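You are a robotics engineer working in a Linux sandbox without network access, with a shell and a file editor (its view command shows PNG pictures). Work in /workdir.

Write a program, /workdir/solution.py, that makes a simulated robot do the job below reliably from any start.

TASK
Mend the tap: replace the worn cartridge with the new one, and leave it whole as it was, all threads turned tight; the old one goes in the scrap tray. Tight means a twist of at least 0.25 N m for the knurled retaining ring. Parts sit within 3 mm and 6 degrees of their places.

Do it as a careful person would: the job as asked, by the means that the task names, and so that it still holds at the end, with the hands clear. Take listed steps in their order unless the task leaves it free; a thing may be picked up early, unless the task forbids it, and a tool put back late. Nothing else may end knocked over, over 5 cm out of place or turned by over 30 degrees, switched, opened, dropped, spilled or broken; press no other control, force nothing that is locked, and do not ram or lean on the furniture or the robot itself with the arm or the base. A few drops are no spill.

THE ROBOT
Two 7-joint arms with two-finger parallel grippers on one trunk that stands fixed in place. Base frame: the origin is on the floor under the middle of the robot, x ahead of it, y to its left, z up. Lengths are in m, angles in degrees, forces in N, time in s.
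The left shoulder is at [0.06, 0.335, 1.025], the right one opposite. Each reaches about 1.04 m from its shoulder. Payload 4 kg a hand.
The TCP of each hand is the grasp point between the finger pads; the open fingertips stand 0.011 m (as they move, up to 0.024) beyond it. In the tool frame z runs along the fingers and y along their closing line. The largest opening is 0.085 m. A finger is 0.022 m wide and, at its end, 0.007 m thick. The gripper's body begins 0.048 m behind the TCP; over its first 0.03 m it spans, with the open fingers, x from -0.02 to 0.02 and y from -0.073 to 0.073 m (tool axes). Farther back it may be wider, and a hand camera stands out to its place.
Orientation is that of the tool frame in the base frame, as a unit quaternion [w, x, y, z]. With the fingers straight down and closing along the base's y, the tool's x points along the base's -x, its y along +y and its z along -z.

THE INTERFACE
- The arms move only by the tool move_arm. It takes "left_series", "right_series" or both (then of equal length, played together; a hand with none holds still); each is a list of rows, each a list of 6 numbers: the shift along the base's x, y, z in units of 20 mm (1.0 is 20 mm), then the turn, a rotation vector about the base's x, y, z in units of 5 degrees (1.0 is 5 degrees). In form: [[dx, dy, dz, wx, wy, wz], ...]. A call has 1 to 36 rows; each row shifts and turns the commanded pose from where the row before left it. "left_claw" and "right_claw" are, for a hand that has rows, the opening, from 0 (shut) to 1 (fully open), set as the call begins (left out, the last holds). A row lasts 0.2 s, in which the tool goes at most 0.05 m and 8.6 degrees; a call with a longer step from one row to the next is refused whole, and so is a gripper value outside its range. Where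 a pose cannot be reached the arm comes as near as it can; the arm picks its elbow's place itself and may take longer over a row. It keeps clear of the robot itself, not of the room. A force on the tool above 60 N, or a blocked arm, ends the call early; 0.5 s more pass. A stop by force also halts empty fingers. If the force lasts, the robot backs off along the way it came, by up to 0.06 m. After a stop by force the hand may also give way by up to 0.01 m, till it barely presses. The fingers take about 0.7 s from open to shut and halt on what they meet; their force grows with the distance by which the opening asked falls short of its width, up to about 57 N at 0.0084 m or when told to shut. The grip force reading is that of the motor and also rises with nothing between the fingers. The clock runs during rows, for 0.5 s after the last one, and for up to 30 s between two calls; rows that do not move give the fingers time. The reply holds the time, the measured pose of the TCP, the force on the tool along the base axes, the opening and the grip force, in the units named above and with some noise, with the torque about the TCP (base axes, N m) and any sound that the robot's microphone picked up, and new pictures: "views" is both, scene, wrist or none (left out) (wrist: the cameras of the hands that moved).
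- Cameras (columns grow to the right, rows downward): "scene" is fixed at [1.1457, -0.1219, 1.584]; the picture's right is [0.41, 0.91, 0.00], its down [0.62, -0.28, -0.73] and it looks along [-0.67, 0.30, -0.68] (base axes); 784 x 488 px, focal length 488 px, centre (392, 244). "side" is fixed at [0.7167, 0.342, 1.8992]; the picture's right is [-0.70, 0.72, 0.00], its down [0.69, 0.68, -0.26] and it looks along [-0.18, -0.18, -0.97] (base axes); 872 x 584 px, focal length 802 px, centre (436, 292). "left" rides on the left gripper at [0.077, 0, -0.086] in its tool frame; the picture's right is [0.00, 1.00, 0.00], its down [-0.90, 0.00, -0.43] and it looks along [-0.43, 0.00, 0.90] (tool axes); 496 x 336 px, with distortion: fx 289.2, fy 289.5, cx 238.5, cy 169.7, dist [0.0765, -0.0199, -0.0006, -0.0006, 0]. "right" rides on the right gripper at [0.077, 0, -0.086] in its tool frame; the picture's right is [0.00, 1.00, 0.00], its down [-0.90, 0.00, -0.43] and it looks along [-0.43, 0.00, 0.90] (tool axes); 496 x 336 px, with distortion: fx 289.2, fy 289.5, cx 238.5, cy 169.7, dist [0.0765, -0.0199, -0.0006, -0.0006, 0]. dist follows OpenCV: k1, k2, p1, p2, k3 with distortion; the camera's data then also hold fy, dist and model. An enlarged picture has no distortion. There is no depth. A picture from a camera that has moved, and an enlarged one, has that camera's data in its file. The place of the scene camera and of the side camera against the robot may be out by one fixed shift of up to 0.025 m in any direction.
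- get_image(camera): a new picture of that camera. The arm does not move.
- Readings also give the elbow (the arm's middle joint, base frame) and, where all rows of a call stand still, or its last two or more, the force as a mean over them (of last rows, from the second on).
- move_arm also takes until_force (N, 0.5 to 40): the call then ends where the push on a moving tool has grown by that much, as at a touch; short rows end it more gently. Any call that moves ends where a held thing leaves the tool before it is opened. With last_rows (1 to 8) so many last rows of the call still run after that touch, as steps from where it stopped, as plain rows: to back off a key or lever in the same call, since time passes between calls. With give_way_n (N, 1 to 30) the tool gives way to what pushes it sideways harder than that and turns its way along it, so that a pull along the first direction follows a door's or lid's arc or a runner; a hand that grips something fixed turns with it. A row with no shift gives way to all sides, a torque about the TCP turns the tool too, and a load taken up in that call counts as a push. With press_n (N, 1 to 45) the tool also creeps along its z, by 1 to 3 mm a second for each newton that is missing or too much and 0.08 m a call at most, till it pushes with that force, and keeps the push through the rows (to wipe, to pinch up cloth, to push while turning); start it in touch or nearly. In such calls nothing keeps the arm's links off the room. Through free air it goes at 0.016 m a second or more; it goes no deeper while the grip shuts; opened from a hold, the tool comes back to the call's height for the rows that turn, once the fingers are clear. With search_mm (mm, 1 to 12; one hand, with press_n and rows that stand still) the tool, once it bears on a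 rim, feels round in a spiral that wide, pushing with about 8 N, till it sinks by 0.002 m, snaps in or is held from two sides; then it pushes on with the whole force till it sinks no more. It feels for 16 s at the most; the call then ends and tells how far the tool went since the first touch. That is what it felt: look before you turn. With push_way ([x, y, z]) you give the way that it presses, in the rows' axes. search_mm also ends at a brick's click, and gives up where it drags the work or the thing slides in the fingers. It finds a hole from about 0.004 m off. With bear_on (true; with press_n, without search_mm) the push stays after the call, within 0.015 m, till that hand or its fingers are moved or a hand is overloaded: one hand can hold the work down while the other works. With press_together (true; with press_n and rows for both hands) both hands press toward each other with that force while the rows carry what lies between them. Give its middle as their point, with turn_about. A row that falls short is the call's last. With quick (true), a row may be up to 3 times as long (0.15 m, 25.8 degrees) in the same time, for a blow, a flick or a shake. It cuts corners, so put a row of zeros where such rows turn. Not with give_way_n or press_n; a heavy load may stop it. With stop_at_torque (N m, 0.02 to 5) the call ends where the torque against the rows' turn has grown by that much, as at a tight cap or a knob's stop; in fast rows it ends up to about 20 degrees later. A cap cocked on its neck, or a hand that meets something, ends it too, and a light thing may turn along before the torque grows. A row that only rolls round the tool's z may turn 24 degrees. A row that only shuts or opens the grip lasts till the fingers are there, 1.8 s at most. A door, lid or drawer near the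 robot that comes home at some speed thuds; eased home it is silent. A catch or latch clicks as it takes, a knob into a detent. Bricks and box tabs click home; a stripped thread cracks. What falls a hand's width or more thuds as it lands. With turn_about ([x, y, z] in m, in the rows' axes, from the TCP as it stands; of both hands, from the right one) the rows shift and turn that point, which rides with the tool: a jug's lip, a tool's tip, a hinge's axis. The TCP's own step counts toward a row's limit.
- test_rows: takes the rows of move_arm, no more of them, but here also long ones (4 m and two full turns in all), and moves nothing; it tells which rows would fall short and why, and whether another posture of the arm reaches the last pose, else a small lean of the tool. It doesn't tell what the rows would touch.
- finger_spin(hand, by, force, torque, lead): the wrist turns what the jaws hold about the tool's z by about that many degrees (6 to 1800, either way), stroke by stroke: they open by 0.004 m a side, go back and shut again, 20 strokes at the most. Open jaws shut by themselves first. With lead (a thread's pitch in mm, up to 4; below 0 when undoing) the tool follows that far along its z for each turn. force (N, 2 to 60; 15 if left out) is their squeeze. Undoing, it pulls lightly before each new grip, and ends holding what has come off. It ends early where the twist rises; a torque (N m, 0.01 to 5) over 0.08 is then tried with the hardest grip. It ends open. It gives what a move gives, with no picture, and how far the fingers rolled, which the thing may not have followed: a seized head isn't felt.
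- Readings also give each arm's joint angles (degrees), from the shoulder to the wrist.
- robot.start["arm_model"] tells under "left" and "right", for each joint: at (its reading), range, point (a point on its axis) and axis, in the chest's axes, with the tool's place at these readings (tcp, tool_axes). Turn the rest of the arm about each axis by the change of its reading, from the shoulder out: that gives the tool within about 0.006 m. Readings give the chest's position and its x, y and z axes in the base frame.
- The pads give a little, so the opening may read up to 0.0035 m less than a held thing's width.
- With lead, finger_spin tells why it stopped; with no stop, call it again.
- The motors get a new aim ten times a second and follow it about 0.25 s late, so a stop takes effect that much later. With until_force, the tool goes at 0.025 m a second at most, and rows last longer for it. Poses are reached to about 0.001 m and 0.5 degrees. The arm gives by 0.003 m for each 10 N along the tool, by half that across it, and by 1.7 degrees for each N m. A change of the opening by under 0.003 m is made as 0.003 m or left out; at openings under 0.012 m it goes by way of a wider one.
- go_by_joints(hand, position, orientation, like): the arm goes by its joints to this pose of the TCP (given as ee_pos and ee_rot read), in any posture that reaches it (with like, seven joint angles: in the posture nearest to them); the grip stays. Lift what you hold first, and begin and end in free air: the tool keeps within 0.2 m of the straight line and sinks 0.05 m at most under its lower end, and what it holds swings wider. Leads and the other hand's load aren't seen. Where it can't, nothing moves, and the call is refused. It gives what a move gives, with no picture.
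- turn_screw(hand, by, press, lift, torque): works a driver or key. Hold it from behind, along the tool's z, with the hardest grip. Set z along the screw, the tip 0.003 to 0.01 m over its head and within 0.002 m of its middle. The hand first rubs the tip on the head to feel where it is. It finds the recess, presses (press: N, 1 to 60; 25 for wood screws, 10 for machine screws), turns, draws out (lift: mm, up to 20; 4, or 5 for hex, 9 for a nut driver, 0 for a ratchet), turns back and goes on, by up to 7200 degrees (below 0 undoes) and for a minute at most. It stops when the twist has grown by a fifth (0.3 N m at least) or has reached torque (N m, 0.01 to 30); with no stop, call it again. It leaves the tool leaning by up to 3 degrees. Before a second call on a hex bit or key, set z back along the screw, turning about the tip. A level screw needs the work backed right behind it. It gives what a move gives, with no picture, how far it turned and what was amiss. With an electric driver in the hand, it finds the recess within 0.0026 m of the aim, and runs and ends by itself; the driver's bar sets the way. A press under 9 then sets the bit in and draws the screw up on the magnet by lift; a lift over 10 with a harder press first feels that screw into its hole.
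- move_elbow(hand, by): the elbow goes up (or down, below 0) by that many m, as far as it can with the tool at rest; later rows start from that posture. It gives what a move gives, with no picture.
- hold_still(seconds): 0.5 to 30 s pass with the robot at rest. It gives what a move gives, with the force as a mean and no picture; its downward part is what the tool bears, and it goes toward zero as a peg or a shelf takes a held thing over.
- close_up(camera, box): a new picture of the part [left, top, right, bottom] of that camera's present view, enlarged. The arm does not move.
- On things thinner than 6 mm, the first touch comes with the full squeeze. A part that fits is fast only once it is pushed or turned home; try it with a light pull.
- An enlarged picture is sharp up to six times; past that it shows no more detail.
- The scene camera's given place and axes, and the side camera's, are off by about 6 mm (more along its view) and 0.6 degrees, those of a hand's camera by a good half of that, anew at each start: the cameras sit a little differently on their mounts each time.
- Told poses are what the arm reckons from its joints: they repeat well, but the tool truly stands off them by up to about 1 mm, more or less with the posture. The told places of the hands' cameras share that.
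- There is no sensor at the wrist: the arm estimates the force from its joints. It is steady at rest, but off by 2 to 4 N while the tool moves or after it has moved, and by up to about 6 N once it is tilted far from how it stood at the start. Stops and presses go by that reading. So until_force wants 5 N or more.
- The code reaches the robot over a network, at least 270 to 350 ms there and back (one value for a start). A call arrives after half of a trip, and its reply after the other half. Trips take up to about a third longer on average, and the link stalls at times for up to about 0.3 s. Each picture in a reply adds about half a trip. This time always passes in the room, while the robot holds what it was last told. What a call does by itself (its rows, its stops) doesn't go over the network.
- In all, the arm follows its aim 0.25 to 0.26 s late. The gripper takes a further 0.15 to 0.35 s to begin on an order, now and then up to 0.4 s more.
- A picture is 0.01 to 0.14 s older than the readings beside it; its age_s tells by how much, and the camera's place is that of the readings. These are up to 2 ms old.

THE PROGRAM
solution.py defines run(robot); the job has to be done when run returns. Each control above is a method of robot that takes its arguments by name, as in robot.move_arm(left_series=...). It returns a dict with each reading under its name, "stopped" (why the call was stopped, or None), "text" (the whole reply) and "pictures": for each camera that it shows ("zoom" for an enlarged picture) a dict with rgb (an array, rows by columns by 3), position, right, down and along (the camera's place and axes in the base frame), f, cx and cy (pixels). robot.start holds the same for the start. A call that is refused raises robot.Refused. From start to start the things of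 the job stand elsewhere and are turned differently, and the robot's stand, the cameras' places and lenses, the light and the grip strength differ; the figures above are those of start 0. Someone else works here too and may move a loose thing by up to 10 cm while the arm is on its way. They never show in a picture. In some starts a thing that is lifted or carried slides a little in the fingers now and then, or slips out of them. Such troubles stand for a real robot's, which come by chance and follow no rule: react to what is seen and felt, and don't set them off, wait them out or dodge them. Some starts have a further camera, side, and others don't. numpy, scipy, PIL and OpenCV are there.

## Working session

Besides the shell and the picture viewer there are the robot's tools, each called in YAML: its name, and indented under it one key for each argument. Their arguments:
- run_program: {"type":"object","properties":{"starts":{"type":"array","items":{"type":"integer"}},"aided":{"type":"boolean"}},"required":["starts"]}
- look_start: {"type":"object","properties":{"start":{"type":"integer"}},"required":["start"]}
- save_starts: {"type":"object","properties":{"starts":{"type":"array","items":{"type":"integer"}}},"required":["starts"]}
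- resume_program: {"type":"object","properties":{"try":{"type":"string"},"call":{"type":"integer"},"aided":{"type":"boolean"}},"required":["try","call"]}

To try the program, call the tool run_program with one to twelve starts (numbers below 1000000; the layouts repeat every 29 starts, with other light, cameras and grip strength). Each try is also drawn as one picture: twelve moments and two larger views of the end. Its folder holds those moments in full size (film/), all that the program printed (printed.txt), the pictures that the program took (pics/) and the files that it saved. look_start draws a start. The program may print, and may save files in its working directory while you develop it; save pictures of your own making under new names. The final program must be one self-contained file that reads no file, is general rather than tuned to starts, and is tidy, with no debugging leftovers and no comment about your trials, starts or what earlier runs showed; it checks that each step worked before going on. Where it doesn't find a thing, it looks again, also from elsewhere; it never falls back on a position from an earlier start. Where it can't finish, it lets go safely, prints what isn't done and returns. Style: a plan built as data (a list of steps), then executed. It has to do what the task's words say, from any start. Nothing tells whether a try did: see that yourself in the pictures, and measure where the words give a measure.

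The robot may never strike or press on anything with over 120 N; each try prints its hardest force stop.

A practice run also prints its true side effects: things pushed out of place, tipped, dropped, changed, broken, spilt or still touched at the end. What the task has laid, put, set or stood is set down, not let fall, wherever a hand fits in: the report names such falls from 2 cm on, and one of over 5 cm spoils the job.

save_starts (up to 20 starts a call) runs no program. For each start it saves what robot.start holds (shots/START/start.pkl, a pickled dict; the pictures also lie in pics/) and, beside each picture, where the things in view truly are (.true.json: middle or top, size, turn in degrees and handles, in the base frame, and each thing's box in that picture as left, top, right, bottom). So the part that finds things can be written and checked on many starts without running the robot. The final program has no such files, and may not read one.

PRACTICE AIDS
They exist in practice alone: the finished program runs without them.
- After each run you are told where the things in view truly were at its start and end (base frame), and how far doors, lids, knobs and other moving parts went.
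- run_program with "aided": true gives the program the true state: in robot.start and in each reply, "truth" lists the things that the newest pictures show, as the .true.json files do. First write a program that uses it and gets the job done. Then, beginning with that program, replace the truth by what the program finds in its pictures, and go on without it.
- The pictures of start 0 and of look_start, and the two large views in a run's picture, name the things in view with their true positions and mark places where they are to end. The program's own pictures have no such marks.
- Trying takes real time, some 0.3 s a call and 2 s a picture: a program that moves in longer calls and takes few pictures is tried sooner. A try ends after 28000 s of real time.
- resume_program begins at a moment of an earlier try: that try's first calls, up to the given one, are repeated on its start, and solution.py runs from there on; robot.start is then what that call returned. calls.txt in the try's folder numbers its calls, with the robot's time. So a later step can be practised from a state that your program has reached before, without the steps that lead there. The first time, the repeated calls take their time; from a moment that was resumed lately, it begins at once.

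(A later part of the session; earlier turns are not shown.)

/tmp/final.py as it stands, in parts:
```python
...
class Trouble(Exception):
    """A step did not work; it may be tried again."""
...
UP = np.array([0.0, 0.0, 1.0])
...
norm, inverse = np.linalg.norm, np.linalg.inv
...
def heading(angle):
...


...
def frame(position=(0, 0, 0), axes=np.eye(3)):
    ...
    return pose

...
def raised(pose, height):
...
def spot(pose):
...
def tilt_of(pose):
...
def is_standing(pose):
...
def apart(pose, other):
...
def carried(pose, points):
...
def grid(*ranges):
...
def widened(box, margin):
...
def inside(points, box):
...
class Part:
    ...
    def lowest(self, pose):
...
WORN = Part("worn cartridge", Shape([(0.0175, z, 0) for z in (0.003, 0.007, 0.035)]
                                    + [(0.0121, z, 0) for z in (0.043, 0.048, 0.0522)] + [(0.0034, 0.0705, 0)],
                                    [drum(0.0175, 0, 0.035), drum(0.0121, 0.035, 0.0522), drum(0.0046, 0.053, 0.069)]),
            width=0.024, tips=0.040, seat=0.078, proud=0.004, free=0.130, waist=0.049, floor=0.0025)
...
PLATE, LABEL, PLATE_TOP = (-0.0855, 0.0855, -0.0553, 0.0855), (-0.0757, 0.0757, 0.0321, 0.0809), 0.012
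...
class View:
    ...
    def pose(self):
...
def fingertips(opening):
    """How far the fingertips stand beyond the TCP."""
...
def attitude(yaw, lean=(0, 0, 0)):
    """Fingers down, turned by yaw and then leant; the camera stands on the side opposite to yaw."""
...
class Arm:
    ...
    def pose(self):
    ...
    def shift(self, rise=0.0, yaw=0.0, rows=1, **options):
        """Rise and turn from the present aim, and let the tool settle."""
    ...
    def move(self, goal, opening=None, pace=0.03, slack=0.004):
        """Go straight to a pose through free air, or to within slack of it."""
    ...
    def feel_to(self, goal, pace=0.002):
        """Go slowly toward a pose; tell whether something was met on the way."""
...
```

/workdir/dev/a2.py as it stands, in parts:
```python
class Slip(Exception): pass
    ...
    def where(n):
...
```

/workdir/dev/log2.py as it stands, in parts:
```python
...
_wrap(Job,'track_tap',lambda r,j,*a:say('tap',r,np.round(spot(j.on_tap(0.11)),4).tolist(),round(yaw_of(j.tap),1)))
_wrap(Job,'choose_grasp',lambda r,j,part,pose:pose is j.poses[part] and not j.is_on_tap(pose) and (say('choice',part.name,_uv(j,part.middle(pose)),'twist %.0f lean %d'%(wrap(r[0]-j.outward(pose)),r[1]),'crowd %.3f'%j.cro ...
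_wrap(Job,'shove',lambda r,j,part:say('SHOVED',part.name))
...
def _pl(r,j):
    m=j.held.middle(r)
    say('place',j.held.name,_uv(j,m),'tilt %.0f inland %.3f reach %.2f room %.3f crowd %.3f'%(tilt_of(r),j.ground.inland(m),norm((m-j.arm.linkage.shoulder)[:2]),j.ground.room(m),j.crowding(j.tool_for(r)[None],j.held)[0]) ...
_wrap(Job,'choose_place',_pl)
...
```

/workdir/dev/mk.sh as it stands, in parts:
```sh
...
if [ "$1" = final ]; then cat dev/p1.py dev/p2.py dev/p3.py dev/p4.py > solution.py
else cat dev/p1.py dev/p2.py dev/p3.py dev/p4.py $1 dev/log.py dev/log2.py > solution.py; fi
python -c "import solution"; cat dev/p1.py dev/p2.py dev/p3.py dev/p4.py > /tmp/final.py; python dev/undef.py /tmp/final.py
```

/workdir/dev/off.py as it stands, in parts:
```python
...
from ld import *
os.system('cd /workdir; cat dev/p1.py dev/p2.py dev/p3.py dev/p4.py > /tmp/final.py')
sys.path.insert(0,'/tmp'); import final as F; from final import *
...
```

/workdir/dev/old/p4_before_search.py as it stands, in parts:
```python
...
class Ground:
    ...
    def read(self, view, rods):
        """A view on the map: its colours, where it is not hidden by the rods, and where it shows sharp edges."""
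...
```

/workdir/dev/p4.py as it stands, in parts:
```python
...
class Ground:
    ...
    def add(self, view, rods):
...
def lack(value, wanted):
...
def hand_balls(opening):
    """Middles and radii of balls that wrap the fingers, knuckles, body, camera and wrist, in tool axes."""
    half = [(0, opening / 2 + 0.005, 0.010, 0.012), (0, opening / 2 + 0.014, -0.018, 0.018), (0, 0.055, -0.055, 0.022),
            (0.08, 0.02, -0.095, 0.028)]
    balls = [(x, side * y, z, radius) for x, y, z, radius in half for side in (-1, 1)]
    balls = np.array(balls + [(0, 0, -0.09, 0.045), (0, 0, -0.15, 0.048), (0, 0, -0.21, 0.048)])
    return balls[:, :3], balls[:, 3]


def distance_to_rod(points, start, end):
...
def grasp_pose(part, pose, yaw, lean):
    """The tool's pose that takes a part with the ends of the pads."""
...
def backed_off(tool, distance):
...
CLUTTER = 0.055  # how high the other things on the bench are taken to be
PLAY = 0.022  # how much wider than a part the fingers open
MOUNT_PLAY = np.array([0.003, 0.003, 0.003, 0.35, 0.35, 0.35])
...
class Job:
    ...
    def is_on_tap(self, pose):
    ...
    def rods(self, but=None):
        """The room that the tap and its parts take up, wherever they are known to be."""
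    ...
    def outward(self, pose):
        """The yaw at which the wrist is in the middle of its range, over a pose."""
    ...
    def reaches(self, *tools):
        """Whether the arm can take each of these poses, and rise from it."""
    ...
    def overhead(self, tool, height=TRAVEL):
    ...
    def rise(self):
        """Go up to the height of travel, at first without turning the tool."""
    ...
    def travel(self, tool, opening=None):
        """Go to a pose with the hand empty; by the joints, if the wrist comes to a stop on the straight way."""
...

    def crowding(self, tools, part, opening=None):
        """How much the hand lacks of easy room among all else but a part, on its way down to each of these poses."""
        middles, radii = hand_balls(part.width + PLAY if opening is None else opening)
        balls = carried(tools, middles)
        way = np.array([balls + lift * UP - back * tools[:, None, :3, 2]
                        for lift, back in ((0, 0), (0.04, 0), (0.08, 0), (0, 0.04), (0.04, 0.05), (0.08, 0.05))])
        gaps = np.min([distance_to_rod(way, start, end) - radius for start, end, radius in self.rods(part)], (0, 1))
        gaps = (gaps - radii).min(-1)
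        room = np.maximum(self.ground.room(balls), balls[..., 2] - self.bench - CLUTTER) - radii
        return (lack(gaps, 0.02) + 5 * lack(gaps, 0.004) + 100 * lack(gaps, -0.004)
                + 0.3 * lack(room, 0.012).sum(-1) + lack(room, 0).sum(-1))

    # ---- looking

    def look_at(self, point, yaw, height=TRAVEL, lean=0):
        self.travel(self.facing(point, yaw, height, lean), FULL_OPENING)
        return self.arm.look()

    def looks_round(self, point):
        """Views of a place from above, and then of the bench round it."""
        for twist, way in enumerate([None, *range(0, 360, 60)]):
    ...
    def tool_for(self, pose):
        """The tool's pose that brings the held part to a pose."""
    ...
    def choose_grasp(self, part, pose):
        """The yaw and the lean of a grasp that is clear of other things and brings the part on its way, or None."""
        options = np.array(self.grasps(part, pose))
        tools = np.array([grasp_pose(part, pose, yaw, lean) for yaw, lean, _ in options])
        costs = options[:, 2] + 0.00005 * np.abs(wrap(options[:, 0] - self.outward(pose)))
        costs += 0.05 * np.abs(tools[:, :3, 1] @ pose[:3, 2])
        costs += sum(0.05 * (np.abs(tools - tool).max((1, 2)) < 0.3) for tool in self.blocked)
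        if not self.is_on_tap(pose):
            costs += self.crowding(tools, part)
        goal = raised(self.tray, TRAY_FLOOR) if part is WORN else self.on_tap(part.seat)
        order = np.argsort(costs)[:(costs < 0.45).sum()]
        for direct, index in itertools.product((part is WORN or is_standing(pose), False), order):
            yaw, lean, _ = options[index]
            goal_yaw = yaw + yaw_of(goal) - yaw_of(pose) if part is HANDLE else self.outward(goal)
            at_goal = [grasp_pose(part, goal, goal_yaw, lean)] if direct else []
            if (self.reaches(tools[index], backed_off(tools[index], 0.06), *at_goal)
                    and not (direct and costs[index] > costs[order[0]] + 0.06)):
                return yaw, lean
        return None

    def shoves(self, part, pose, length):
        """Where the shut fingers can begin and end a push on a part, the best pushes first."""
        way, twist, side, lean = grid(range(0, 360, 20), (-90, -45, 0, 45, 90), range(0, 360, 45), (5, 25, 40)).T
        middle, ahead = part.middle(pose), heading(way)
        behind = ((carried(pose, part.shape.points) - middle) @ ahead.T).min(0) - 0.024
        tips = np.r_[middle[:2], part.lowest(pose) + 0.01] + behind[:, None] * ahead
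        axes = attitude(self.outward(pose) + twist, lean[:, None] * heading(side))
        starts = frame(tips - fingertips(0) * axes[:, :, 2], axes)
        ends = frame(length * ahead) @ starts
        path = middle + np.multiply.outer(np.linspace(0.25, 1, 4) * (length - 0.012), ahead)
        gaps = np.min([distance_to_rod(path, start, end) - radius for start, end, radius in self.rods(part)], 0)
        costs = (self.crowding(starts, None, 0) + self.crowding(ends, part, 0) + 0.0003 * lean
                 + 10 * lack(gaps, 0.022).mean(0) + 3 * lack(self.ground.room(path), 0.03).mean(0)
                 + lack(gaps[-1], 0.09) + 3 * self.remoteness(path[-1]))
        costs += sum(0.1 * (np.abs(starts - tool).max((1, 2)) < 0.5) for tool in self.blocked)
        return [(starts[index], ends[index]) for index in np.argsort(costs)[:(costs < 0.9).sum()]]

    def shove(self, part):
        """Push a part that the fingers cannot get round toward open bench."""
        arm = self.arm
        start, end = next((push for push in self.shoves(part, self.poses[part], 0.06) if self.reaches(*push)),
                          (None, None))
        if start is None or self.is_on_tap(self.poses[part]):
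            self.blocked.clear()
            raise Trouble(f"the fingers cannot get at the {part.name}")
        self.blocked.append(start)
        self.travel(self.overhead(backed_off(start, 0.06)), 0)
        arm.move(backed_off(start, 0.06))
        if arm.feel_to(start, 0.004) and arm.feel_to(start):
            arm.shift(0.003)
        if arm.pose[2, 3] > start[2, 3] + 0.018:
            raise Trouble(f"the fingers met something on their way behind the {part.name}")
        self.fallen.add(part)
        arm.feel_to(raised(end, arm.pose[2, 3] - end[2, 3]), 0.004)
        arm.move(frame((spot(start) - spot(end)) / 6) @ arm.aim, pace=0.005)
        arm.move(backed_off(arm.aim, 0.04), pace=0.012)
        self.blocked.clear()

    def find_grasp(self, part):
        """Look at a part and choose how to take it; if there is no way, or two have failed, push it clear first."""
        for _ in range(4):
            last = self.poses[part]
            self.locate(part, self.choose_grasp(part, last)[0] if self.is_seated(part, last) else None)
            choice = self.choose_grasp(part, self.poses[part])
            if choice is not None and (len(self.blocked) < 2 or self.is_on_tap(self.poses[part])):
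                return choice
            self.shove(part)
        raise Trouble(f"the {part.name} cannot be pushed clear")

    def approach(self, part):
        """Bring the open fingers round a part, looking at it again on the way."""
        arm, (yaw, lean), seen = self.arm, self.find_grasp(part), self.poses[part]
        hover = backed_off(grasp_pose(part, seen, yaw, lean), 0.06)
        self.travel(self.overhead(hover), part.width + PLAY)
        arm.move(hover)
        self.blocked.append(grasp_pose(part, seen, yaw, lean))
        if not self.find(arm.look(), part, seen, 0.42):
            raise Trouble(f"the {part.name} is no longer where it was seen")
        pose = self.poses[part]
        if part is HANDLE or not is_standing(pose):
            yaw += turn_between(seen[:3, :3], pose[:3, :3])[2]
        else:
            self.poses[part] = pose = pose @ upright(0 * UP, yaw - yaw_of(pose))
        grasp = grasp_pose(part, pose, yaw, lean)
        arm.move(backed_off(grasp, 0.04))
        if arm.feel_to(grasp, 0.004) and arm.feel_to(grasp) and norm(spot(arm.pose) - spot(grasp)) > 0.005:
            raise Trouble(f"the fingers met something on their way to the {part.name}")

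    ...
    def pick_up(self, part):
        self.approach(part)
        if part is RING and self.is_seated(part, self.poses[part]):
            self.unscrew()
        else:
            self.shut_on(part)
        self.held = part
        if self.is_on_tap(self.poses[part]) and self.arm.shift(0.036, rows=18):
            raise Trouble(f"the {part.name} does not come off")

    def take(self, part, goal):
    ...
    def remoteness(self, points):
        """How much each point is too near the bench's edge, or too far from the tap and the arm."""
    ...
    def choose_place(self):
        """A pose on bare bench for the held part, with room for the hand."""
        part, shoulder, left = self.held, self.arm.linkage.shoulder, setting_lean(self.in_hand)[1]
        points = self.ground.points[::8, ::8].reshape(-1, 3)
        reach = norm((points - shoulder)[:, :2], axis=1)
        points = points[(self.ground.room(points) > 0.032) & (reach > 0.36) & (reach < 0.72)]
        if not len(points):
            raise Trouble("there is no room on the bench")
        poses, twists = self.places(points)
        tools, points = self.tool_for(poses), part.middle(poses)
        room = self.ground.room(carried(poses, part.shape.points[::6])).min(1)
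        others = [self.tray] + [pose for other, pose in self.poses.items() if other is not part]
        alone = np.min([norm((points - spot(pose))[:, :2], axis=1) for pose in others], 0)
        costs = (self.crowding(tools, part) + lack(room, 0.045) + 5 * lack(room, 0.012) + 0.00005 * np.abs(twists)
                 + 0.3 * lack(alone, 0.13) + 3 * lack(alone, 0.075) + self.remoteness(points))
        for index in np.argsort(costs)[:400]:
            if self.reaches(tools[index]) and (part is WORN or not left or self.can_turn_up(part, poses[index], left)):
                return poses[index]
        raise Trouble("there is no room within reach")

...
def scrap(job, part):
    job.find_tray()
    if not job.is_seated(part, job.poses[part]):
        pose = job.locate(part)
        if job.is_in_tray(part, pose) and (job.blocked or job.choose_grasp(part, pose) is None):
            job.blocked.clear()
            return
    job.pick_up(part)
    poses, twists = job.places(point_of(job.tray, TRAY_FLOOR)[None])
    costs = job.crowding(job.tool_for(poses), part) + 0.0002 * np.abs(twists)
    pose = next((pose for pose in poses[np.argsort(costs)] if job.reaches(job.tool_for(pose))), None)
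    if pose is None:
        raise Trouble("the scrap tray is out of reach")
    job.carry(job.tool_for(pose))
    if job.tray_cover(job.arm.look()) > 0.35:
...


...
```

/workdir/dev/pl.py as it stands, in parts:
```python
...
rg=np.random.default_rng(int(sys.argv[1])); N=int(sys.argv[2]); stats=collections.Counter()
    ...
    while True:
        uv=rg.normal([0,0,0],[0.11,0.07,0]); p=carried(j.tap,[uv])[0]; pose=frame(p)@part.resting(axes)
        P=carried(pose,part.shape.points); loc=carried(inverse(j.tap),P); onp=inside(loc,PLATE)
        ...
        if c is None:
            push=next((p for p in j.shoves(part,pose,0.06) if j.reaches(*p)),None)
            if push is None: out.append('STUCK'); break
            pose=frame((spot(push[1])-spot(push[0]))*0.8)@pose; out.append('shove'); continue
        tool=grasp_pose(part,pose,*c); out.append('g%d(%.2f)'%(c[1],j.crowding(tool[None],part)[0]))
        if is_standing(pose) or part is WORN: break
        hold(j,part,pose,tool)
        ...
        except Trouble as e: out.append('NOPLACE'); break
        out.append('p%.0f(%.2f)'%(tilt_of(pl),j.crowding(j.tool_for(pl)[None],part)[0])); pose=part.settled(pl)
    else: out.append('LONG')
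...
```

```bash
cd /workdir && cat > dev/ed.py <<'E'
def edit(path,pairs):
    s=open(path).read()
    for a,b in pairs:
        if isinstance(a,tuple): a=s[s.index(a[0]):s.index(a[1],s.index(a[0]))]
        assert s.count(a)==1,(path,s.count(a),a)
        s=s.replace(a,b)
    open(path,'w').write(s)
E
python - <<'E'
import sys; sys.path[:0]=['dev']
from ed import edit
edit('dev/p4.py',[
(('    def crowding(','    # ---- looking'),'''    def crowding(self, tools, part, way, opening=None):
        """How much the hand lacks of easy room among all else but a part, on a way to each of these poses."""
        middles, radii = hand_balls(part.width + PLAY if opening is None else opening)
        balls = carried(tools, middles)
        swept = np.array([balls + lift * UP - back * tools[:, None, :3, 2] for lift, back in way])
        gaps = np.min([distance_to_rod(swept, start, end) - radius for start, end, radius in self.rods(part)], (0, 1))
        gaps = (gaps - radii).min(-1)
        room = np.maximum(self.ground.room(balls), balls[..., 2] - self.bench - self.clutter(balls)) - radii
        return (lack(gaps, 0.02) + 5 * lack(gaps, 0.004) + 100 * lack(gaps, -0.004)
                + 0.3 * lack(room, 0.012).sum(-1) + lack(room, 0).sum(-1))

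    def clutter(self, points):
        """How high the things near each point are taken to be, the tap's rods apart."""
        return np.where(inside(carried(inverse(self.tap), points), widened(PLATE, 0.012)), PLATE_TOP, CLUTTER)

'''),
('''PLAY = 0.022  # how much''','''HOVER = 0.06  # how far back along its axis the hand waits before a grasp
AXIAL = [(0, 0), (0, HOVER / 2), (0, HOVER), (0.04, HOVER), (0.08, HOVER)]  # ways of the hand: up and back
VERTICAL = [(0.04, 0), (0.08, 0)]
PLAY = 0.022  # how much'''),
('costs += self.crowding(tools, part)','costs += self.crowding(tools, part, AXIAL)'),
('costs = (self.crowding(tools, part) + lack','costs = (self.crowding(tools, part, AXIAL + VERTICAL) + lack'),
('''                 + 0.3 * lack(alone, 0.13) + 3 * lack(alone, 0.075) + self.remoteness(points))''','''                 + 0.3 * lack(alone, 0.13) + 3 * lack(alone, 0.075) + self.remoteness(points))'''),
('job.crowding(job.tool_for(poses), part)','job.crowding(job.tool_for(poses), part, AXIAL + VERTICAL)'),
('self.reaches(tools[index], backed_off(tools[index], 0.06), *at_goal)','self.reaches(tools[index], backed_off(tools[index], HOVER), *at_goal)'),
('hover = backed_off(grasp_pose(part, seen, yaw, lean), 0.06)','hover = backed_off(grasp_pose(part, seen, yaw, lean), HOVER)'),
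(('    def shoves(','    def find_grasp('),'''    def shoves(self, part, pose):
        """Where the shut fingers can begin and end a push on a part, the best pushes first."""
        way, twist, side, lean, length = grid(range(0, 360, 20), range(-120, 121, 40), range(0, 360, 45),
                                              (10, 30, 50), (0.04, 0.07)).T
        middle, ahead = part.middle(pose), heading(way)
        behind = ((carried(pose, part.shape.points) - middle) @ ahead.T).min(0) - 0.02
        tips = np.r_[middle[:2], part.lowest(pose) + 0.014] + behind[:, None] * ahead
        axes = attitude(self.outward(pose) + twist, lean[:, None] * heading(side))
        starts = frame(tips - fingertips(0) * axes[:, :, 2], axes)
        middles, ends = (frame(share * length[:, None] * ahead) @ starts for share in (0.5, 1))
        path = middle + np.multiply.outer(np.linspace(0.25, 1, 4), (length[:, None] - 0.01) * ahead)
        gaps = np.min([distance_to_rod(path, start, end) - radius for start, end, radius in self.rods(part)], 0)
        aside = np.min([distance_to_rod(path[-1] * [1, 1, 0], start * [1, 1, 0] + 1e-6 * UP, end * [1, 1, 0]) - radius
                        for start, end, radius in self.rods(part)], 0)
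        bare = (self.clutter(path) == PLATE_TOP) & (part.lowest(pose) > self.bench + PLATE_TOP / 2)
        costs = (self.crowding(starts, None, AXIAL, 0) + 0.0003 * lean
                 + np.maximum(*(self.crowding(tools, part, AXIAL[:1], 0) for tools in (middles, ends)))
                 + 10 * lack(gaps, 0.022).mean(0) + 3 * (lack(self.ground.room(path), 0.03) * ~bare).mean(0)
                 + 4 * lack(aside, 0.07) + 3 * self.remoteness(path[-1]))
        costs += sum(0.1 * (np.abs(starts - tool).max((1, 2)) < 0.5) for tool in self.blocked)
        return [(starts[index], ends[index]) for index in np.argsort(costs)[:(costs < 1).sum()]]

    def shove(self, part):
        """Push a part that the fingers cannot get round toward open bench."""
        arm = self.arm
        start, end = next((push for push in self.shoves(part, self.poses[part]) if self.reaches(*push)), (None, None))
        if start is None or self.is_on_tap(self.poses[part]):
            self.blocked.clear()
            raise Trouble(f"the fingers cannot get at the {part.name}")
        self.blocked.append(start)
        self.travel(self.overhead(backed_off(start, HOVER)), 0)
        arm.move(backed_off(start, HOVER))
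        if arm.feel_to(start, 0.004) and arm.feel_to(start):
            arm.shift(0.003)
        if arm.pose[2, 3] > start[2, 3] + 0.014:
            raise Trouble(f"the fingers met something on their way behind the {part.name}")
        self.fallen.add(part)
        start = arm.aim
        arm.feel_to(raised(end, start[2, 3] - end[2, 3]), 0.004)
        arm.move(start, pace=0.005)
        arm.move(backed_off(start, HOVER), pace=0.012)
        self.blocked.clear()

'''),
('''        if self.is_on_tap(self.poses[part]) and self.arm.shift(0.036, rows=18):
            raise Trouble(f"the {part.name} does not come off")
''','''        if not self.is_on_tap(self.poses[part]):
            self.arm.move(backed_off(self.arm.aim, HOVER), pace=0.012, slack=0.02)
        elif self.arm.shift(0.036, rows=18):
            raise Trouble(f"the {part.name} does not come off")
'''),
('''            arm.move(backed_off(arm.aim, 0.04), pace=0.012)
        self.rise()


# ----''','''            arm.move(backed_off(arm.aim, HOVER), pace=0.012)
        self.rise()


# ----'''),
('''    half = [(0, opening / 2 + 0.005, 0.010, 0.012), (0, opening / 2 + 0.014, -0.018, 0.018), (0, 0.055, -0.055, 0.022),
            (0.08, 0.02, -0.095, 0.028)]''','''    half = [(0, opening / 2 + 0.005, 0.010, 0.012), (0, opening / 2 + 0.014, -0.018, 0.018),
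            (0, opening / 8 + 0.043, -0.055, 0.022), (0.08, 0.02, -0.095, 0.028)]'''),
])
edit('dev/log2.py',[('j.crowding(grasp_pose(part,pose,*r)[None],part)','j.crowding(grasp_pose(part,pose,*r)[None],part,AXIAL)'),('j.crowding(j.tool_for(r)[None],j.held)','j.crowding(j.tool_for(r)[None],j.held,AXIAL+VERTICAL)')])
edit('dev/pl.py',[('j.shoves(part,pose,0.06)','j.shoves(part,pose)'),('j.crowding(tool[None],part)','j.crowding(tool[None],part,AXIAL)'),('j.crowding(j.tool_for(pl)[None],part)','j.crowding(j.tool_for(pl)[None],part,AXIAL+VERTICAL)'),
("pose=frame((spot(push[1])-spot(push[0]))*0.8)@pose; out.append('shove'); continue","d=spot(push[1])-spot(push[0]); pose=frame(d*(1-0.01/norm(d)))@pose; m=carried(inverse(j.tap),[part.middle(pose)])[0]; pose=raised(pose,j.bench+PLATE_TOP*inside(m,PLATE)-part.lowest(pose)); out.append('shove(l%.0f c%.2f/%.2f)>%s'%(180-tilt_of(push[0]),j.crowding(push[0][None],None,AXIAL,0)[0],j.crowding(push[1][None],part,AXIAL[:1],0)[0],np.round(m[:2],2))); continue"),
("uv=rg.normal([0,0,0],[0.11,0.07,0])","uv=rg.normal([0.05,0,0],[0.07,0.04,0])"),
("        if is_standing(pose) or part is WORN: break","        if is_standing(pose) or part is WORN or len(sys.argv)>3: break")])
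E
(timeout 550 python dev/pl.py 0 70 x > /tmp/o0 2>&1 &  sleep 2; timeout 550 python dev/pl.py 1 70 x > /tmp/o1 2>&1; wait); cat /tmp/o0 /tmp/o1 | wc -l;  cat /tmp/o0 /tmp/o1 | awk '/shove|STUCK|\(0\.[2-9]/' | sort -k2,3 | cut -c1-170
```

```text
140
38 hand 0 [ 0.08 -0.05] g0(0.37) 0s
38 hand 0 [ 0.08 -0.05] shove(l10 c0.02/0.01)>[ 0.05 -0.03] shove(l10 c0.02/0.02)>[ 0.07 -0.01] g48(0.10) 3s
40 hand 0 [0.08 0.01] g54(0.22) 0s
44 hand 0 [0.06 0.02] shove(l50 c0.02/0.02)>[ 0.08 -0.04] shove(l10 c0.07/0.00)>[ 0.02 -0.05] shove(l50 c0.02/0.03)>[ 0.07 -0.08] g0(0.01) 2s
45 hand 0 [ 0.19 -0.06] shove(l30 c0.01/0.03)>[ 0.25 -0.05] g54(0.03) 5s
38 hand 180 [ 0.07 -0.  ] shove(l50 c0.01/0.01)>[ 0.07 -0.03] shove(l50 c0.02/0.07)>[ 0.06 -0.06] shove(l10 c0.05/0.02)>[ 0.03 -0.07] shove(l30 c0.02/0.02)>[ 0.08 -0.1 ] 
38 hand 180 [ 0.07 -0.03] shove(l50 c0.01/0.05)>[ 0.07 -0.06] shove(l10 c0.06/0.02)>[ 0.04 -0.07] g10(0.06) 2s
38 hand 180 [ 0.18 -0.04] shove(l50 c0.00/0.04)>[ 0.14 -0.08] g10(0.00) 1s
38 hand 180 [0.08 0.03] shove(l50 c0.04/0.00)>[0.03 0.06] shove(l30 c0.01/0.01)>[-0.02  0.09] g50(0.04) 1s
39 hand 180 [-0.07 -0.01] shove(l10 c0.01/0.00)>[-0.07 -0.07] g-14(0.01) 0s
44 hand 180 [ 0.08 -0.04] shove(l10 c0.02/0.01)>[ 0.05 -0.05] shove(l10 c0.04/0.00)>[ 0.03 -0.06] shove(l10 c0.05/0.02)>[-0.03 -0.09] g2(0.03) 1s
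44 hand 180 [0.04 0.01] shove(l50 c0.01/0.04)>[ 0.07 -0.05] shove(l10 c0.02/0.00)>[ 0.04 -0.05] shove(l10 c0.01/0.01)>[-0.02 -0.06] g-26(0.15) 2s
45 hand 180 [-0.07  0.03] shove(l30 c0.01/0.00)>[-0.1   0.03] g-22(0.01) 1s
35 hand 90 [-0.07  0.03] shove(l30 c0.03/0.01)>[-0.1  -0.03] g2(0.00) 0s
38 hand 90 [ 0.06 -0.05] shove(l10 c0.02/0.02)>[-0.   -0.06] shove(l10 c0.02/0.03)>[-0.06 -0.07] g22(0.00) 2s
42 hand 90 [0.07 0.04] shove(l30 c0.02/0.01)>[ 0.07 -0.02] shove(l50 c0.01/0.03)>[ 0.07 -0.05] shove(l10 c0.02/0.00)>[ 0.1  -0.06] shove(l10 c0.08/0.00)>[ 0.16 -0.09] g2(
42 hand 90 [0.15 0.01] g54(0.21) 0s
45 hand 90 [0.07 0.01] shove(l50 c0.01/0.03)>[ 0.05 -0.04] shove(l10 c0.03/0.06)>[ 0.08 -0.04] shove(l50 c0.01/0.02)>[ 0.09 -0.06] shove(l10 c0.03/0.02)>[ 0.15 -0.05] sho
39 new  90 [ 0.07 -0.02] shove(l50 c0.02/0.05)>[ 0.07 -0.05] g-6(0.02) 0s
40 new  90 [ 0.07 -0.01] shove(l30 c0.00/0.02)>[ 0.06 -0.04] shove(l50 c0.04/0.06)>[ 0.04 -0.06] shove(l10 c0.03/0.01)>[-0.01 -0.08] g-6(0.08) 2s
40 new  90 [0.04 0.02] shove(l50 c0.01/0.06)>[ 0.05 -0.04] shove(l10 c0.05/0.02)>[-0.   -0.08] g-6(0.10) 1s
42 new  90 [ 0.06 -0.05] shove(l10 c0.02/0.01)>[ 0.   -0.06] g-10(0.04) 1s
42 new  90 [ 0.2  -0.05] shove(l10 c0.04/0.01)>[ 0.19 -0.08] g2(0.15) 1s
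42 new  90 [0.07 0.02] shove(l50 c0.05/0.02)>[ 0.07 -0.04] shove(l30 c0.06/0.01)>[ 0.04 -0.04] shove(l10 c0.05/0.05)>[-0.02 -0.05] shove(l30 c0.02/0.01)>[ 0.02 -0.1 ] g-2
45 new  90 [ 0.05 -0.02] shove(l50 c0.01/0.03)>[ 0.04 -0.05] shove(l50 c0.04/0.04)>[ 0.07 -0.05] shove(l10 c0.02/0.01)>[ 0.05 -0.04] shove(l50 c0.02/0.06)>[ 0.08 -0.03] s
45 new  90 [0.05 0.02] shove(l50 c0.03/0.02)>[ 0.06 -0.04] shove(l10 c0.08/0.05)>[ 0.   -0.06] shove(l10 c0.02/0.03)>[ 0.06 -0.08] g2(0.07) 2s
45 new  90 [0.05 0.02] shove(l50 c0.07/0.02)>[ 0.05 -0.04] g2(0.02) 1s
45 new  90 [0.07 0.  ] shove(l50 c0.04/0.02)>[ 0.08 -0.06] g6(0.02) 1s
45 new  90 [0.08 0.04] shove(l30 c0.07/0.00)>[0.08 0.09] g-22(0.06) 0s
38 ring 0 [ 0.07 -0.02] shove(l50 c0.01/0.06)>[ 0.06 -0.05] g0(0.04) 1s
39 ring 0 [ 0.05 -0.03] shove(l30 c0.03/0.05)>[ 0.08 -0.02] g-12(0.09) 1s
42 ring 0 [ 0.06 -0.  ] g54(0.36) 0s
45 ring 0 [ 0.06 -0.03] shove(l10 c0.03/0.06)>[ 0.07 -0.01] shove(l50 c0.02/0.01)>[ 0.08 -0.04] g0(0.29) 4s
45 ring 0 [ 0.06 -0.03] shove(l50 c0.01/0.07)>[ 0.05 -0.05] g0(0.05) 1s
38 ring 180 [ 0.07 -0.02] shove(l50 c0.01/0.04)>[ 0.07 -0.05] g-2(0.02) 1s
42 ring 90 [0.06 0.  ] shove(l50 c0.02/0.02)>[ 0.05 -0.03] shove(l30 c0.04/0.06)>[ 0.08 -0.02] shove(l50 c0.02/0.04)>[ 0.07 -0.05] shove(l10 c0.02/0.01)>[ 0.04 -0.05] g-6
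45 ring 90 [ 0.06 -0.02] shove(l50 c0.02/0.03)>[ 0.08 -0.04] shove(l10 c0.03/0.02)>[ 0.11 -0.03] shove(l50 c0.03/0.13)>[ 0.13 -0.06] shove(l10 c0.03/0.02)>[ 0.19 -0.06] s
45 ring 90 [ 0.2  -0.07] shove(l30 c0.06/0.01)>[ 0.23 -0.07] shove(l30 c0.04/0.01)>[ 0.25 -0.05] shove(l30 c0.04/0.02)>[ 0.23 -0.07] shove(l30 c0.04/0.01)>[ 0.25 -0.05] s
40 worn 0 [ 0.04 -0.03] STUCK 3s
39 worn 90 [0.03 0.06] shove(l30 c0.02/0.00)>[0.08 0.09] g18(0.01) 0s
39 worn 90 [0.15 0.04] shove(l30 c0.11/0.00)>[0.15 0.1 ] g0(0.02) 0s
40 worn 90 [0.05 0.04] shove(l50 c0.06/0.02)>[0.01 0.08] g12(0.04) 1s
40 worn 90 [0.08 0.01] shove(l30 c0.00/0.01)>[ 0.09 -0.02] shove(l50 c0.03/0.06)>[ 0.09 -0.05] shove(l10 c0.06/0.01)>[ 0.03 -0.07] g30(0.08) 2s
42 worn 90 [0.04 0.03] shove(l30 c0.02/0.02)>[ 0.06 -0.02] shove(l50 c0.03/0.05)>[ 0.07 -0.05] shove(l10 c0.02/0.01)>[ 0.04 -0.06] shove(l10 c0.03/0.02)>[-0.01 -0.09] g-6
42 worn 90 [0.06 0.  ] shove(l50 c0.01/0.06)>[ 0.08 -0.05] shove(l10 c0.02/0.01)>[ 0.05 -0.06] shove(l10 c0.06/0.03)>[ 0.   -0.09] g12(0.05) 2s
45 worn 90 [0.03 0.06] shove(l30 c0.01/0.00)>[-0.01  0.1 ] g0(0.03) 0s
45 worn 90 [0.08 0.01] shove(l50 c0.01/0.02)>[ 0.08 -0.05] shove(l10 c0.02/0.01)>[ 0.11 -0.04] shove(l50 c0.03/0.12)>[ 0.13 -0.06] shove(l10 c0.02/0.01)>[ 0.19 -0.07] sho
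```

```bash
cd /workdir && python - <<'E'
import sys; sys.path[:0]=['dev']
from ed import edit
edit('dev/p4.py',[
(('    def shoves(','        self.blocked.append(start)\n'),'''    def shove_cost(self, part, pose, shift):
        """How bad it is for a part to be pushed by a shift: for what is in its way, and for where it ends."""
        path = part.middle(pose) + np.outer(np.linspace(0.25, 1, 4), shift)
        gaps, aside = (np.min([distance_to_rod(path * scale, start * scale, end * scale) - radius
                               for start, end, radius in self.rods(part)], 0) for scale in (1, np.array([1, 1, 0.01])))
        on_plate = (self.clutter(path) == PLATE_TOP) & (part.lowest(pose) > self.bench + PLATE_TOP / 2)
        return (10 * lack(gaps, 0.022).mean() + 3 * (lack(self.ground.room(path), 0.03) * ~on_plate).mean()
                + 3 * lack(aside[-1], 0.08) + 3 * self.remoteness(path)[-1]
                + 0.3 * (self.choose_grasp(part, frame(shift) @ pose) is None))

    def shoves(self, part, pose):
        """The ways to push a part with shut fingers: a cost, and where the tool begins and ends."""
        twist, side, lean = grid(range(-120, 121, 40), range(0, 360, 45), (10, 30, 50)).T
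        axes, middle = attitude(self.outward(pose) + twist, lean[:, None] * heading(side)), part.middle(pose)
        for ahead in heading(np.arange(0, 360, 20)):
            behind = ((carried(pose, part.shape.points) - middle) @ ahead).min() - 0.02
            tips = np.r_[middle[:2], part.lowest(pose) + 0.014] + behind * ahead
            starts = frame(tips - fingertips(0) * axes[:, :, 2], axes)
            costs = self.crowding(starts, None, AXIAL, 0) + 0.0003 * lean
            costs += sum(0.1 * (np.abs(starts - tool).max((1, 2)) < 0.5) for tool in self.blocked)
            for length in 0.04, 0.06, 0.08, 0.1:
                ends = frame(length * ahead) @ starts
                costs += self.crowding(ends, part, AXIAL[:1], 0) / 2
                index = next((index for index in np.argsort(costs)[:min((costs < 0.4).sum(), 30)]
                              if self.reaches(starts[index], ends[index])), None)
                if index is not None:
                    yield costs[index] + self.shove_cost(part, pose, (length - 0.01) * ahead), starts[index], ends[index]

    def shove(self, part):
        """Push a part that the fingers cannot get round toward open bench."""
        arm, pose = self.arm, self.poses[part]
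        _, start, end = min(self.shoves(part, pose), key=lambda shove: shove[0], default=[None] * 3)
        if start is None or self.is_on_tap(pose):
            self.blocked.clear()
            raise Trouble(f"the fingers cannot get at the {part.name}")
'''),
])
edit('dev/pl.py',[("push=next((p for p in j.shoves(part,pose) if j.reaches(*p)),None)","push=min(j.shoves(part,pose),key=lambda s:s[0],default=None); push=push and push[1:]"),
("out.append('shove(l%.0f c%.2f/%.2f)>%s'%(180-tilt_of(push[0]),j.crowding(push[0][None],None,AXIAL,0)[0],j.crowding(push[1][None],part,AXIAL[:1],0)[0],np.round(m[:2],2)))","out.append('shove(l%.0f %.2f)>%s'%(180-tilt_of(push[0]),j.crowding(push[1][None],part,AXIAL[:1],0)[0],np.round(m[:2]*100).astype(int)))")])
E
(timeout 550 python dev/pl.py 0 70 x > /tmp/o0 2>&1 &  sleep 2; timeout 550 python dev/pl.py 1 70 x > /tmp/o1 2>&1; wait); cat /tmp/o0 /tmp/o1 | wc -l;  cat /tmp/o0 /tmp/o1 | awk '/shove|STUCK|\(0\.[2-9]/' | sort -k2,3 | cut -c1-170
```

```text
140
38 hand 0 [ 0.08 -0.05] g0(0.37) 0s
38 hand 0 [ 0.08 -0.05] shove(l10 0.02)>[ 7 -2] g54(0.28) 7s
40 hand 0 [0.08 0.01] g54(0.22) 0s
44 hand 0 [0.06 0.02] shove(l50 0.02)>[14 -3] g54(0.33) 2s
45 hand 0 [ 0.19 -0.06] shove(l30 0.05)>[26 -5] g-36(0.02) 24s
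38 hand 180 [ 0.07 -0.  ] shove(l50 0.05)>[ 7 -5] shove(l10 0.01)>[ 5 -4] shove(l10 0.04)>[ 6 -1] g-2(0.08) 16s
38 hand 180 [ 0.07 -0.03] shove(l50 0.05)>[ 7 -6] shove(l10 0.02)>[ 4 -7] g10(0.06) 18s
38 hand 180 [ 0.18 -0.04] shove(l50 0.02)>[15 -8] g6(0.00) 10s
38 hand 180 [0.08 0.03] shove(l50 0.02)>[0 8] g54(0.01) 2s
39 hand 180 [-0.07 -0.01] shove(l10 0.00)>[-9 -5] g-14(0.01) 3s
44 hand 180 [ 0.08 -0.04] shove(l10 0.01)>[ 6 -2] g-6(0.08) 6s
44 hand 180 [0.04 0.01] shove(l50 0.01)>[ 8 -3] g6(0.05) 1s
45 hand 180 [-0.07  0.03] shove(l10 0.01)>[-6 -4] g-10(0.02) 2s
35 hand 90 [-0.07  0.03] shove(l10 0.00)>[-8 -7] g2(0.00) 3s
38 hand 90 [ 0.06 -0.05] shove(l10 0.02)>[-3 -7] g42(0.02) 8s
42 hand 90 [0.07 0.04] shove(l30 0.01)>[16  5] g46(0.05) 1s
42 hand 90 [0.15 0.01] g54(0.21) 0s
45 hand 90 [0.07 0.01] shove(l30 0.02)>[ 7 -4] shove(l50 0.04)>[ 7 -7] shove(l10 0.01)>[  1 -11] g26(0.02) 20s
39 new  90 [ 0.07 -0.02] shove(l50 0.05)>[ 7 -5] g-6(0.02) 4s
40 new  90 [ 0.07 -0.01] shove(l10 0.26)>[8 2] g54(0.11) 2s
40 new  90 [0.04 0.02] shove(l50 0.03)>[-4  5] g46(0.02) 1s
42 new  90 [ 0.06 -0.05] shove(l10 0.01)>[-3 -6] g-10(0.04) 6s
42 new  90 [ 0.2  -0.05] shove(l10 0.01)>[19 -8] g2(0.15) 7s
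42 new  90 [0.07 0.02] shove(l50 0.01)>[2 8] g50(0.05) 1s
45 new  90 [ 0.05 -0.02] shove(l50 0.48)>[ 2 -6] g42(0.06) 3s
45 new  90 [0.05 0.02] shove(l50 0.01)>[0 2] g54(0.11) 1s
45 new  90 [0.05 0.02] shove(l50 0.04)>[ 8 -6] g6(0.01) 3s
45 new  90 [0.07 0.  ] shove(l50 0.04)>[ 5 -6] g6(0.02) 4s
45 new  90 [0.08 0.04] shove(l30 0.00)>[8 8] g2(0.03) 1s
38 ring 0 [ 0.07 -0.02] shove(l50 0.06)>[ 6 -5] g0(0.04) 5s
39 ring 0 [ 0.05 -0.03] shove(l30 0.05)>[ 8 -2] g-12(0.09) 4s
42 ring 0 [ 0.06 -0.  ] g54(0.36) 0s
45 ring 0 [ 0.06 -0.03] shove(l50 0.07)>[ 5 -5] g0(0.05) 5s
45 ring 0 [ 0.06 -0.03] shove(l50 0.60)>[ 5 -6] g0(0.04) 6s
38 ring 180 [ 0.07 -0.02] shove(l50 0.04)>[ 7 -5] g-2(0.02) 6s
42 ring 90 [0.06 0.  ] shove(l50 0.08)>[ 4 -4] shove(l10 0.01)>[ 1 -5] g-10(0.08) 6s
45 ring 90 [ 0.06 -0.02] shove(l50 0.06)>[10 -5] g2(0.11) 4s
45 ring 90 [ 0.2  -0.07] shove(l50 0.06)>[22 -5] g54(0.23) 15s
40 worn 0 [ 0.04 -0.03] STUCK 3s
39 worn 90 [0.03 0.06] shove(l30 0.00)>[-3  9] g30(0.02) 1s
39 worn 90 [0.15 0.04] shove(l30 0.00)>[15  9] g0(0.02) 3s
40 worn 90 [0.05 0.04] shove(l30 0.00)>[-3  8] g36(0.02) 2s
40 worn 90 [0.08 0.01] shove(l50 0.10)>[17 -3] shove(l10 0.06)>[20 -2] g-6(0.06) 3s
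42 worn 90 [0.04 0.03] shove(l50 0.00)>[-4  8] g0(0.00) 1s
42 worn 90 [0.06 0.  ] shove(l50 0.03)>[ 8 -4] shove(l10 0.03)>[ 5 -5] shove(l10 0.01)>[-4 -6] g24(0.02) 11s
45 worn 90 [0.03 0.06] shove(l30 0.01)>[-5 10] g0(0.01) 1s
45 worn 90 [0.08 0.01] shove(l50 0.06)>[ 8 -6] shove(l10 0.02)>[11 -5] shove(l10 0.03)>[14 -5] shove(l10 0.06)>[17 -6] shove(l10 0.02)>[20 -5] shove(l30 0.03)>[19 -2] sho
```

```bash
cd /workdir; ls; ls dev; wc -l dev/p?.py; cat dev/mk.sh
```

```text
dev
pics
runs
shots
solution.py
start0
a1.py
a2.py
bench.pkl
bn.py
e1.py
e2.py
e3.py
e4.py
e5.py
e6.py
ed.py
ev.sh
kin.py
ld.py
lib.py
lib2.py
log.py
log2.py
m.py
mk.sh
off.py
old
p1.py
p2.py
p3.py
p4.py
pl.py
refs.pkl
resume.txt
rs.py
tr.sh
undef.py
x1.py
x2.py
x3.py
  126 dev/p1.py
  452 dev/p2.py
  194 dev/p3.py
 1002 dev/p4.py
   41 dev/pl.py
 1815 total
#!/bin/sh
cd /workdir
if [ "$1" = final ]; then cat dev/p1.py dev/p2.py dev/p3.py dev/p4.py > solution.py
else cat dev/p1.py dev/p2.py dev/p3.py dev/p4.py $1 dev/log.py dev/log2.py > solution.py; fi
python -c "import solution"; cat dev/p1.py dev/p2.py dev/p3.py dev/p4.py > /tmp/final.py; python dev/undef.py /tmp/final.py
```

```bash
cd /workdir; cat dev/p1.py
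```

```text
"""Mend the tap: strip it, scrap the worn cartridge, fit the new one and build it up again.

The arm nearer to the tap does the work, guided by its hand camera. Things are placed by fitting
their known outlines to the edges in its pictures, and every fit or set-down is ended by touch.
Lengths are in m, angles in degrees, and poses are 4 x 4 matrices in the base frame.
"""
import functools
import itertools
import re
from dataclasses import dataclass, replace

import cv2
import numpy as np
from scipy.optimize import least_squares
from scipy.spatial.transform import Rotation


class Trouble(Exception):
    """A step did not work; it may be tried again."""


class Slip(Trouble):
    """The held part has left the fingers."""


class Shortfall(Trouble):
    """The arm has not got to its pose."""


# ---------------------------------------------------------------- geometry

UP = np.array([0.0, 0.0, 1.0])
FINGERS_DOWN = np.diag([-1.0, 1.0, -1.0])
norm, inverse = np.linalg.norm, np.linalg.inv


def wrap(angle):
    return (angle + 180) % 360 - 180


def heading(angle):
    angle = np.radians(angle)
    return np.stack([np.cos(angle), np.sin(angle), 0 * angle], -1)


def bearing(vector):
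    return np.degrees(np.arctan2(vector[..., 1], vector[..., 0]))


def turn(vector):
    return Rotation.from_rotvec(vector, degrees=True).as_matrix()


def turn_between(start, end):
    return Rotation.from_matrix(end @ start.T).as_rotvec(degrees=True)


def frame(position=(0, 0, 0), axes=np.eye(3)):
    position, axes = np.asarray(position, float), np.asarray(axes, float)
    pose = np.zeros(np.broadcast_shapes(position.shape[:-1], axes.shape[:-2]) + (4, 4))
    pose[..., :3, :3], pose[..., :3, 3], pose[..., 3, 3] = axes, position, 1
    return pose


def upright(position, yaw=0.0):
    return frame(position, turn(np.multiply.outer(yaw, UP)))


def nudged(pose, change):
    """The pose, shifted and turned along its own axes by six numbers."""
    return pose @ frame(change[..., :3], turn(change[..., 3:]))


def shifted(pose, change):
    """The pose, shifted and turned along the base's axes by six numbers."""
    return frame(spot(pose) + change[..., :3], turn(change[..., 3:]) @ pose[:3, :3])


def raised(pose, height):
    return frame(height * UP) @ pose


def spot(pose):
    return pose[:3, 3].copy()


def yaw_of(pose):
    return bearing(pose[:3, 0])


def tilt_of(pose):
    return np.degrees(np.arccos(np.clip(pose[2, 2], -1, 1)))


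def is_standing(pose):
    return tilt_of(pose) < 45


def apart(pose, other):
    return norm(spot(pose)[:2] - spot(other)[:2])


def carried(pose, points):
    return np.asarray(points) @ np.swapaxes(pose[..., :3, :3], -1, -2) + pose[..., None, :3, 3]


def point_of(pose, height):
    """The point at a height on a pose's own axis."""
    return spot(pose) + height * pose[:3, 2]


def grid(*ranges):
    return np.stack(np.meshgrid(*ranges, indexing="ij"), -1).reshape(-1, len(ranges)).astype(float)


def span(half, step):
    return np.arange(-round(half / step), round(half / step) + 1) * step


def widened(box, margin):
    return np.add(box, [-margin, margin, -margin, margin])


def inside(points, box):
    x, y = points[..., 0], points[..., 1]
    return (x > box[0]) & (x < box[1]) & (y > box[2]) & (y < box[3])
```

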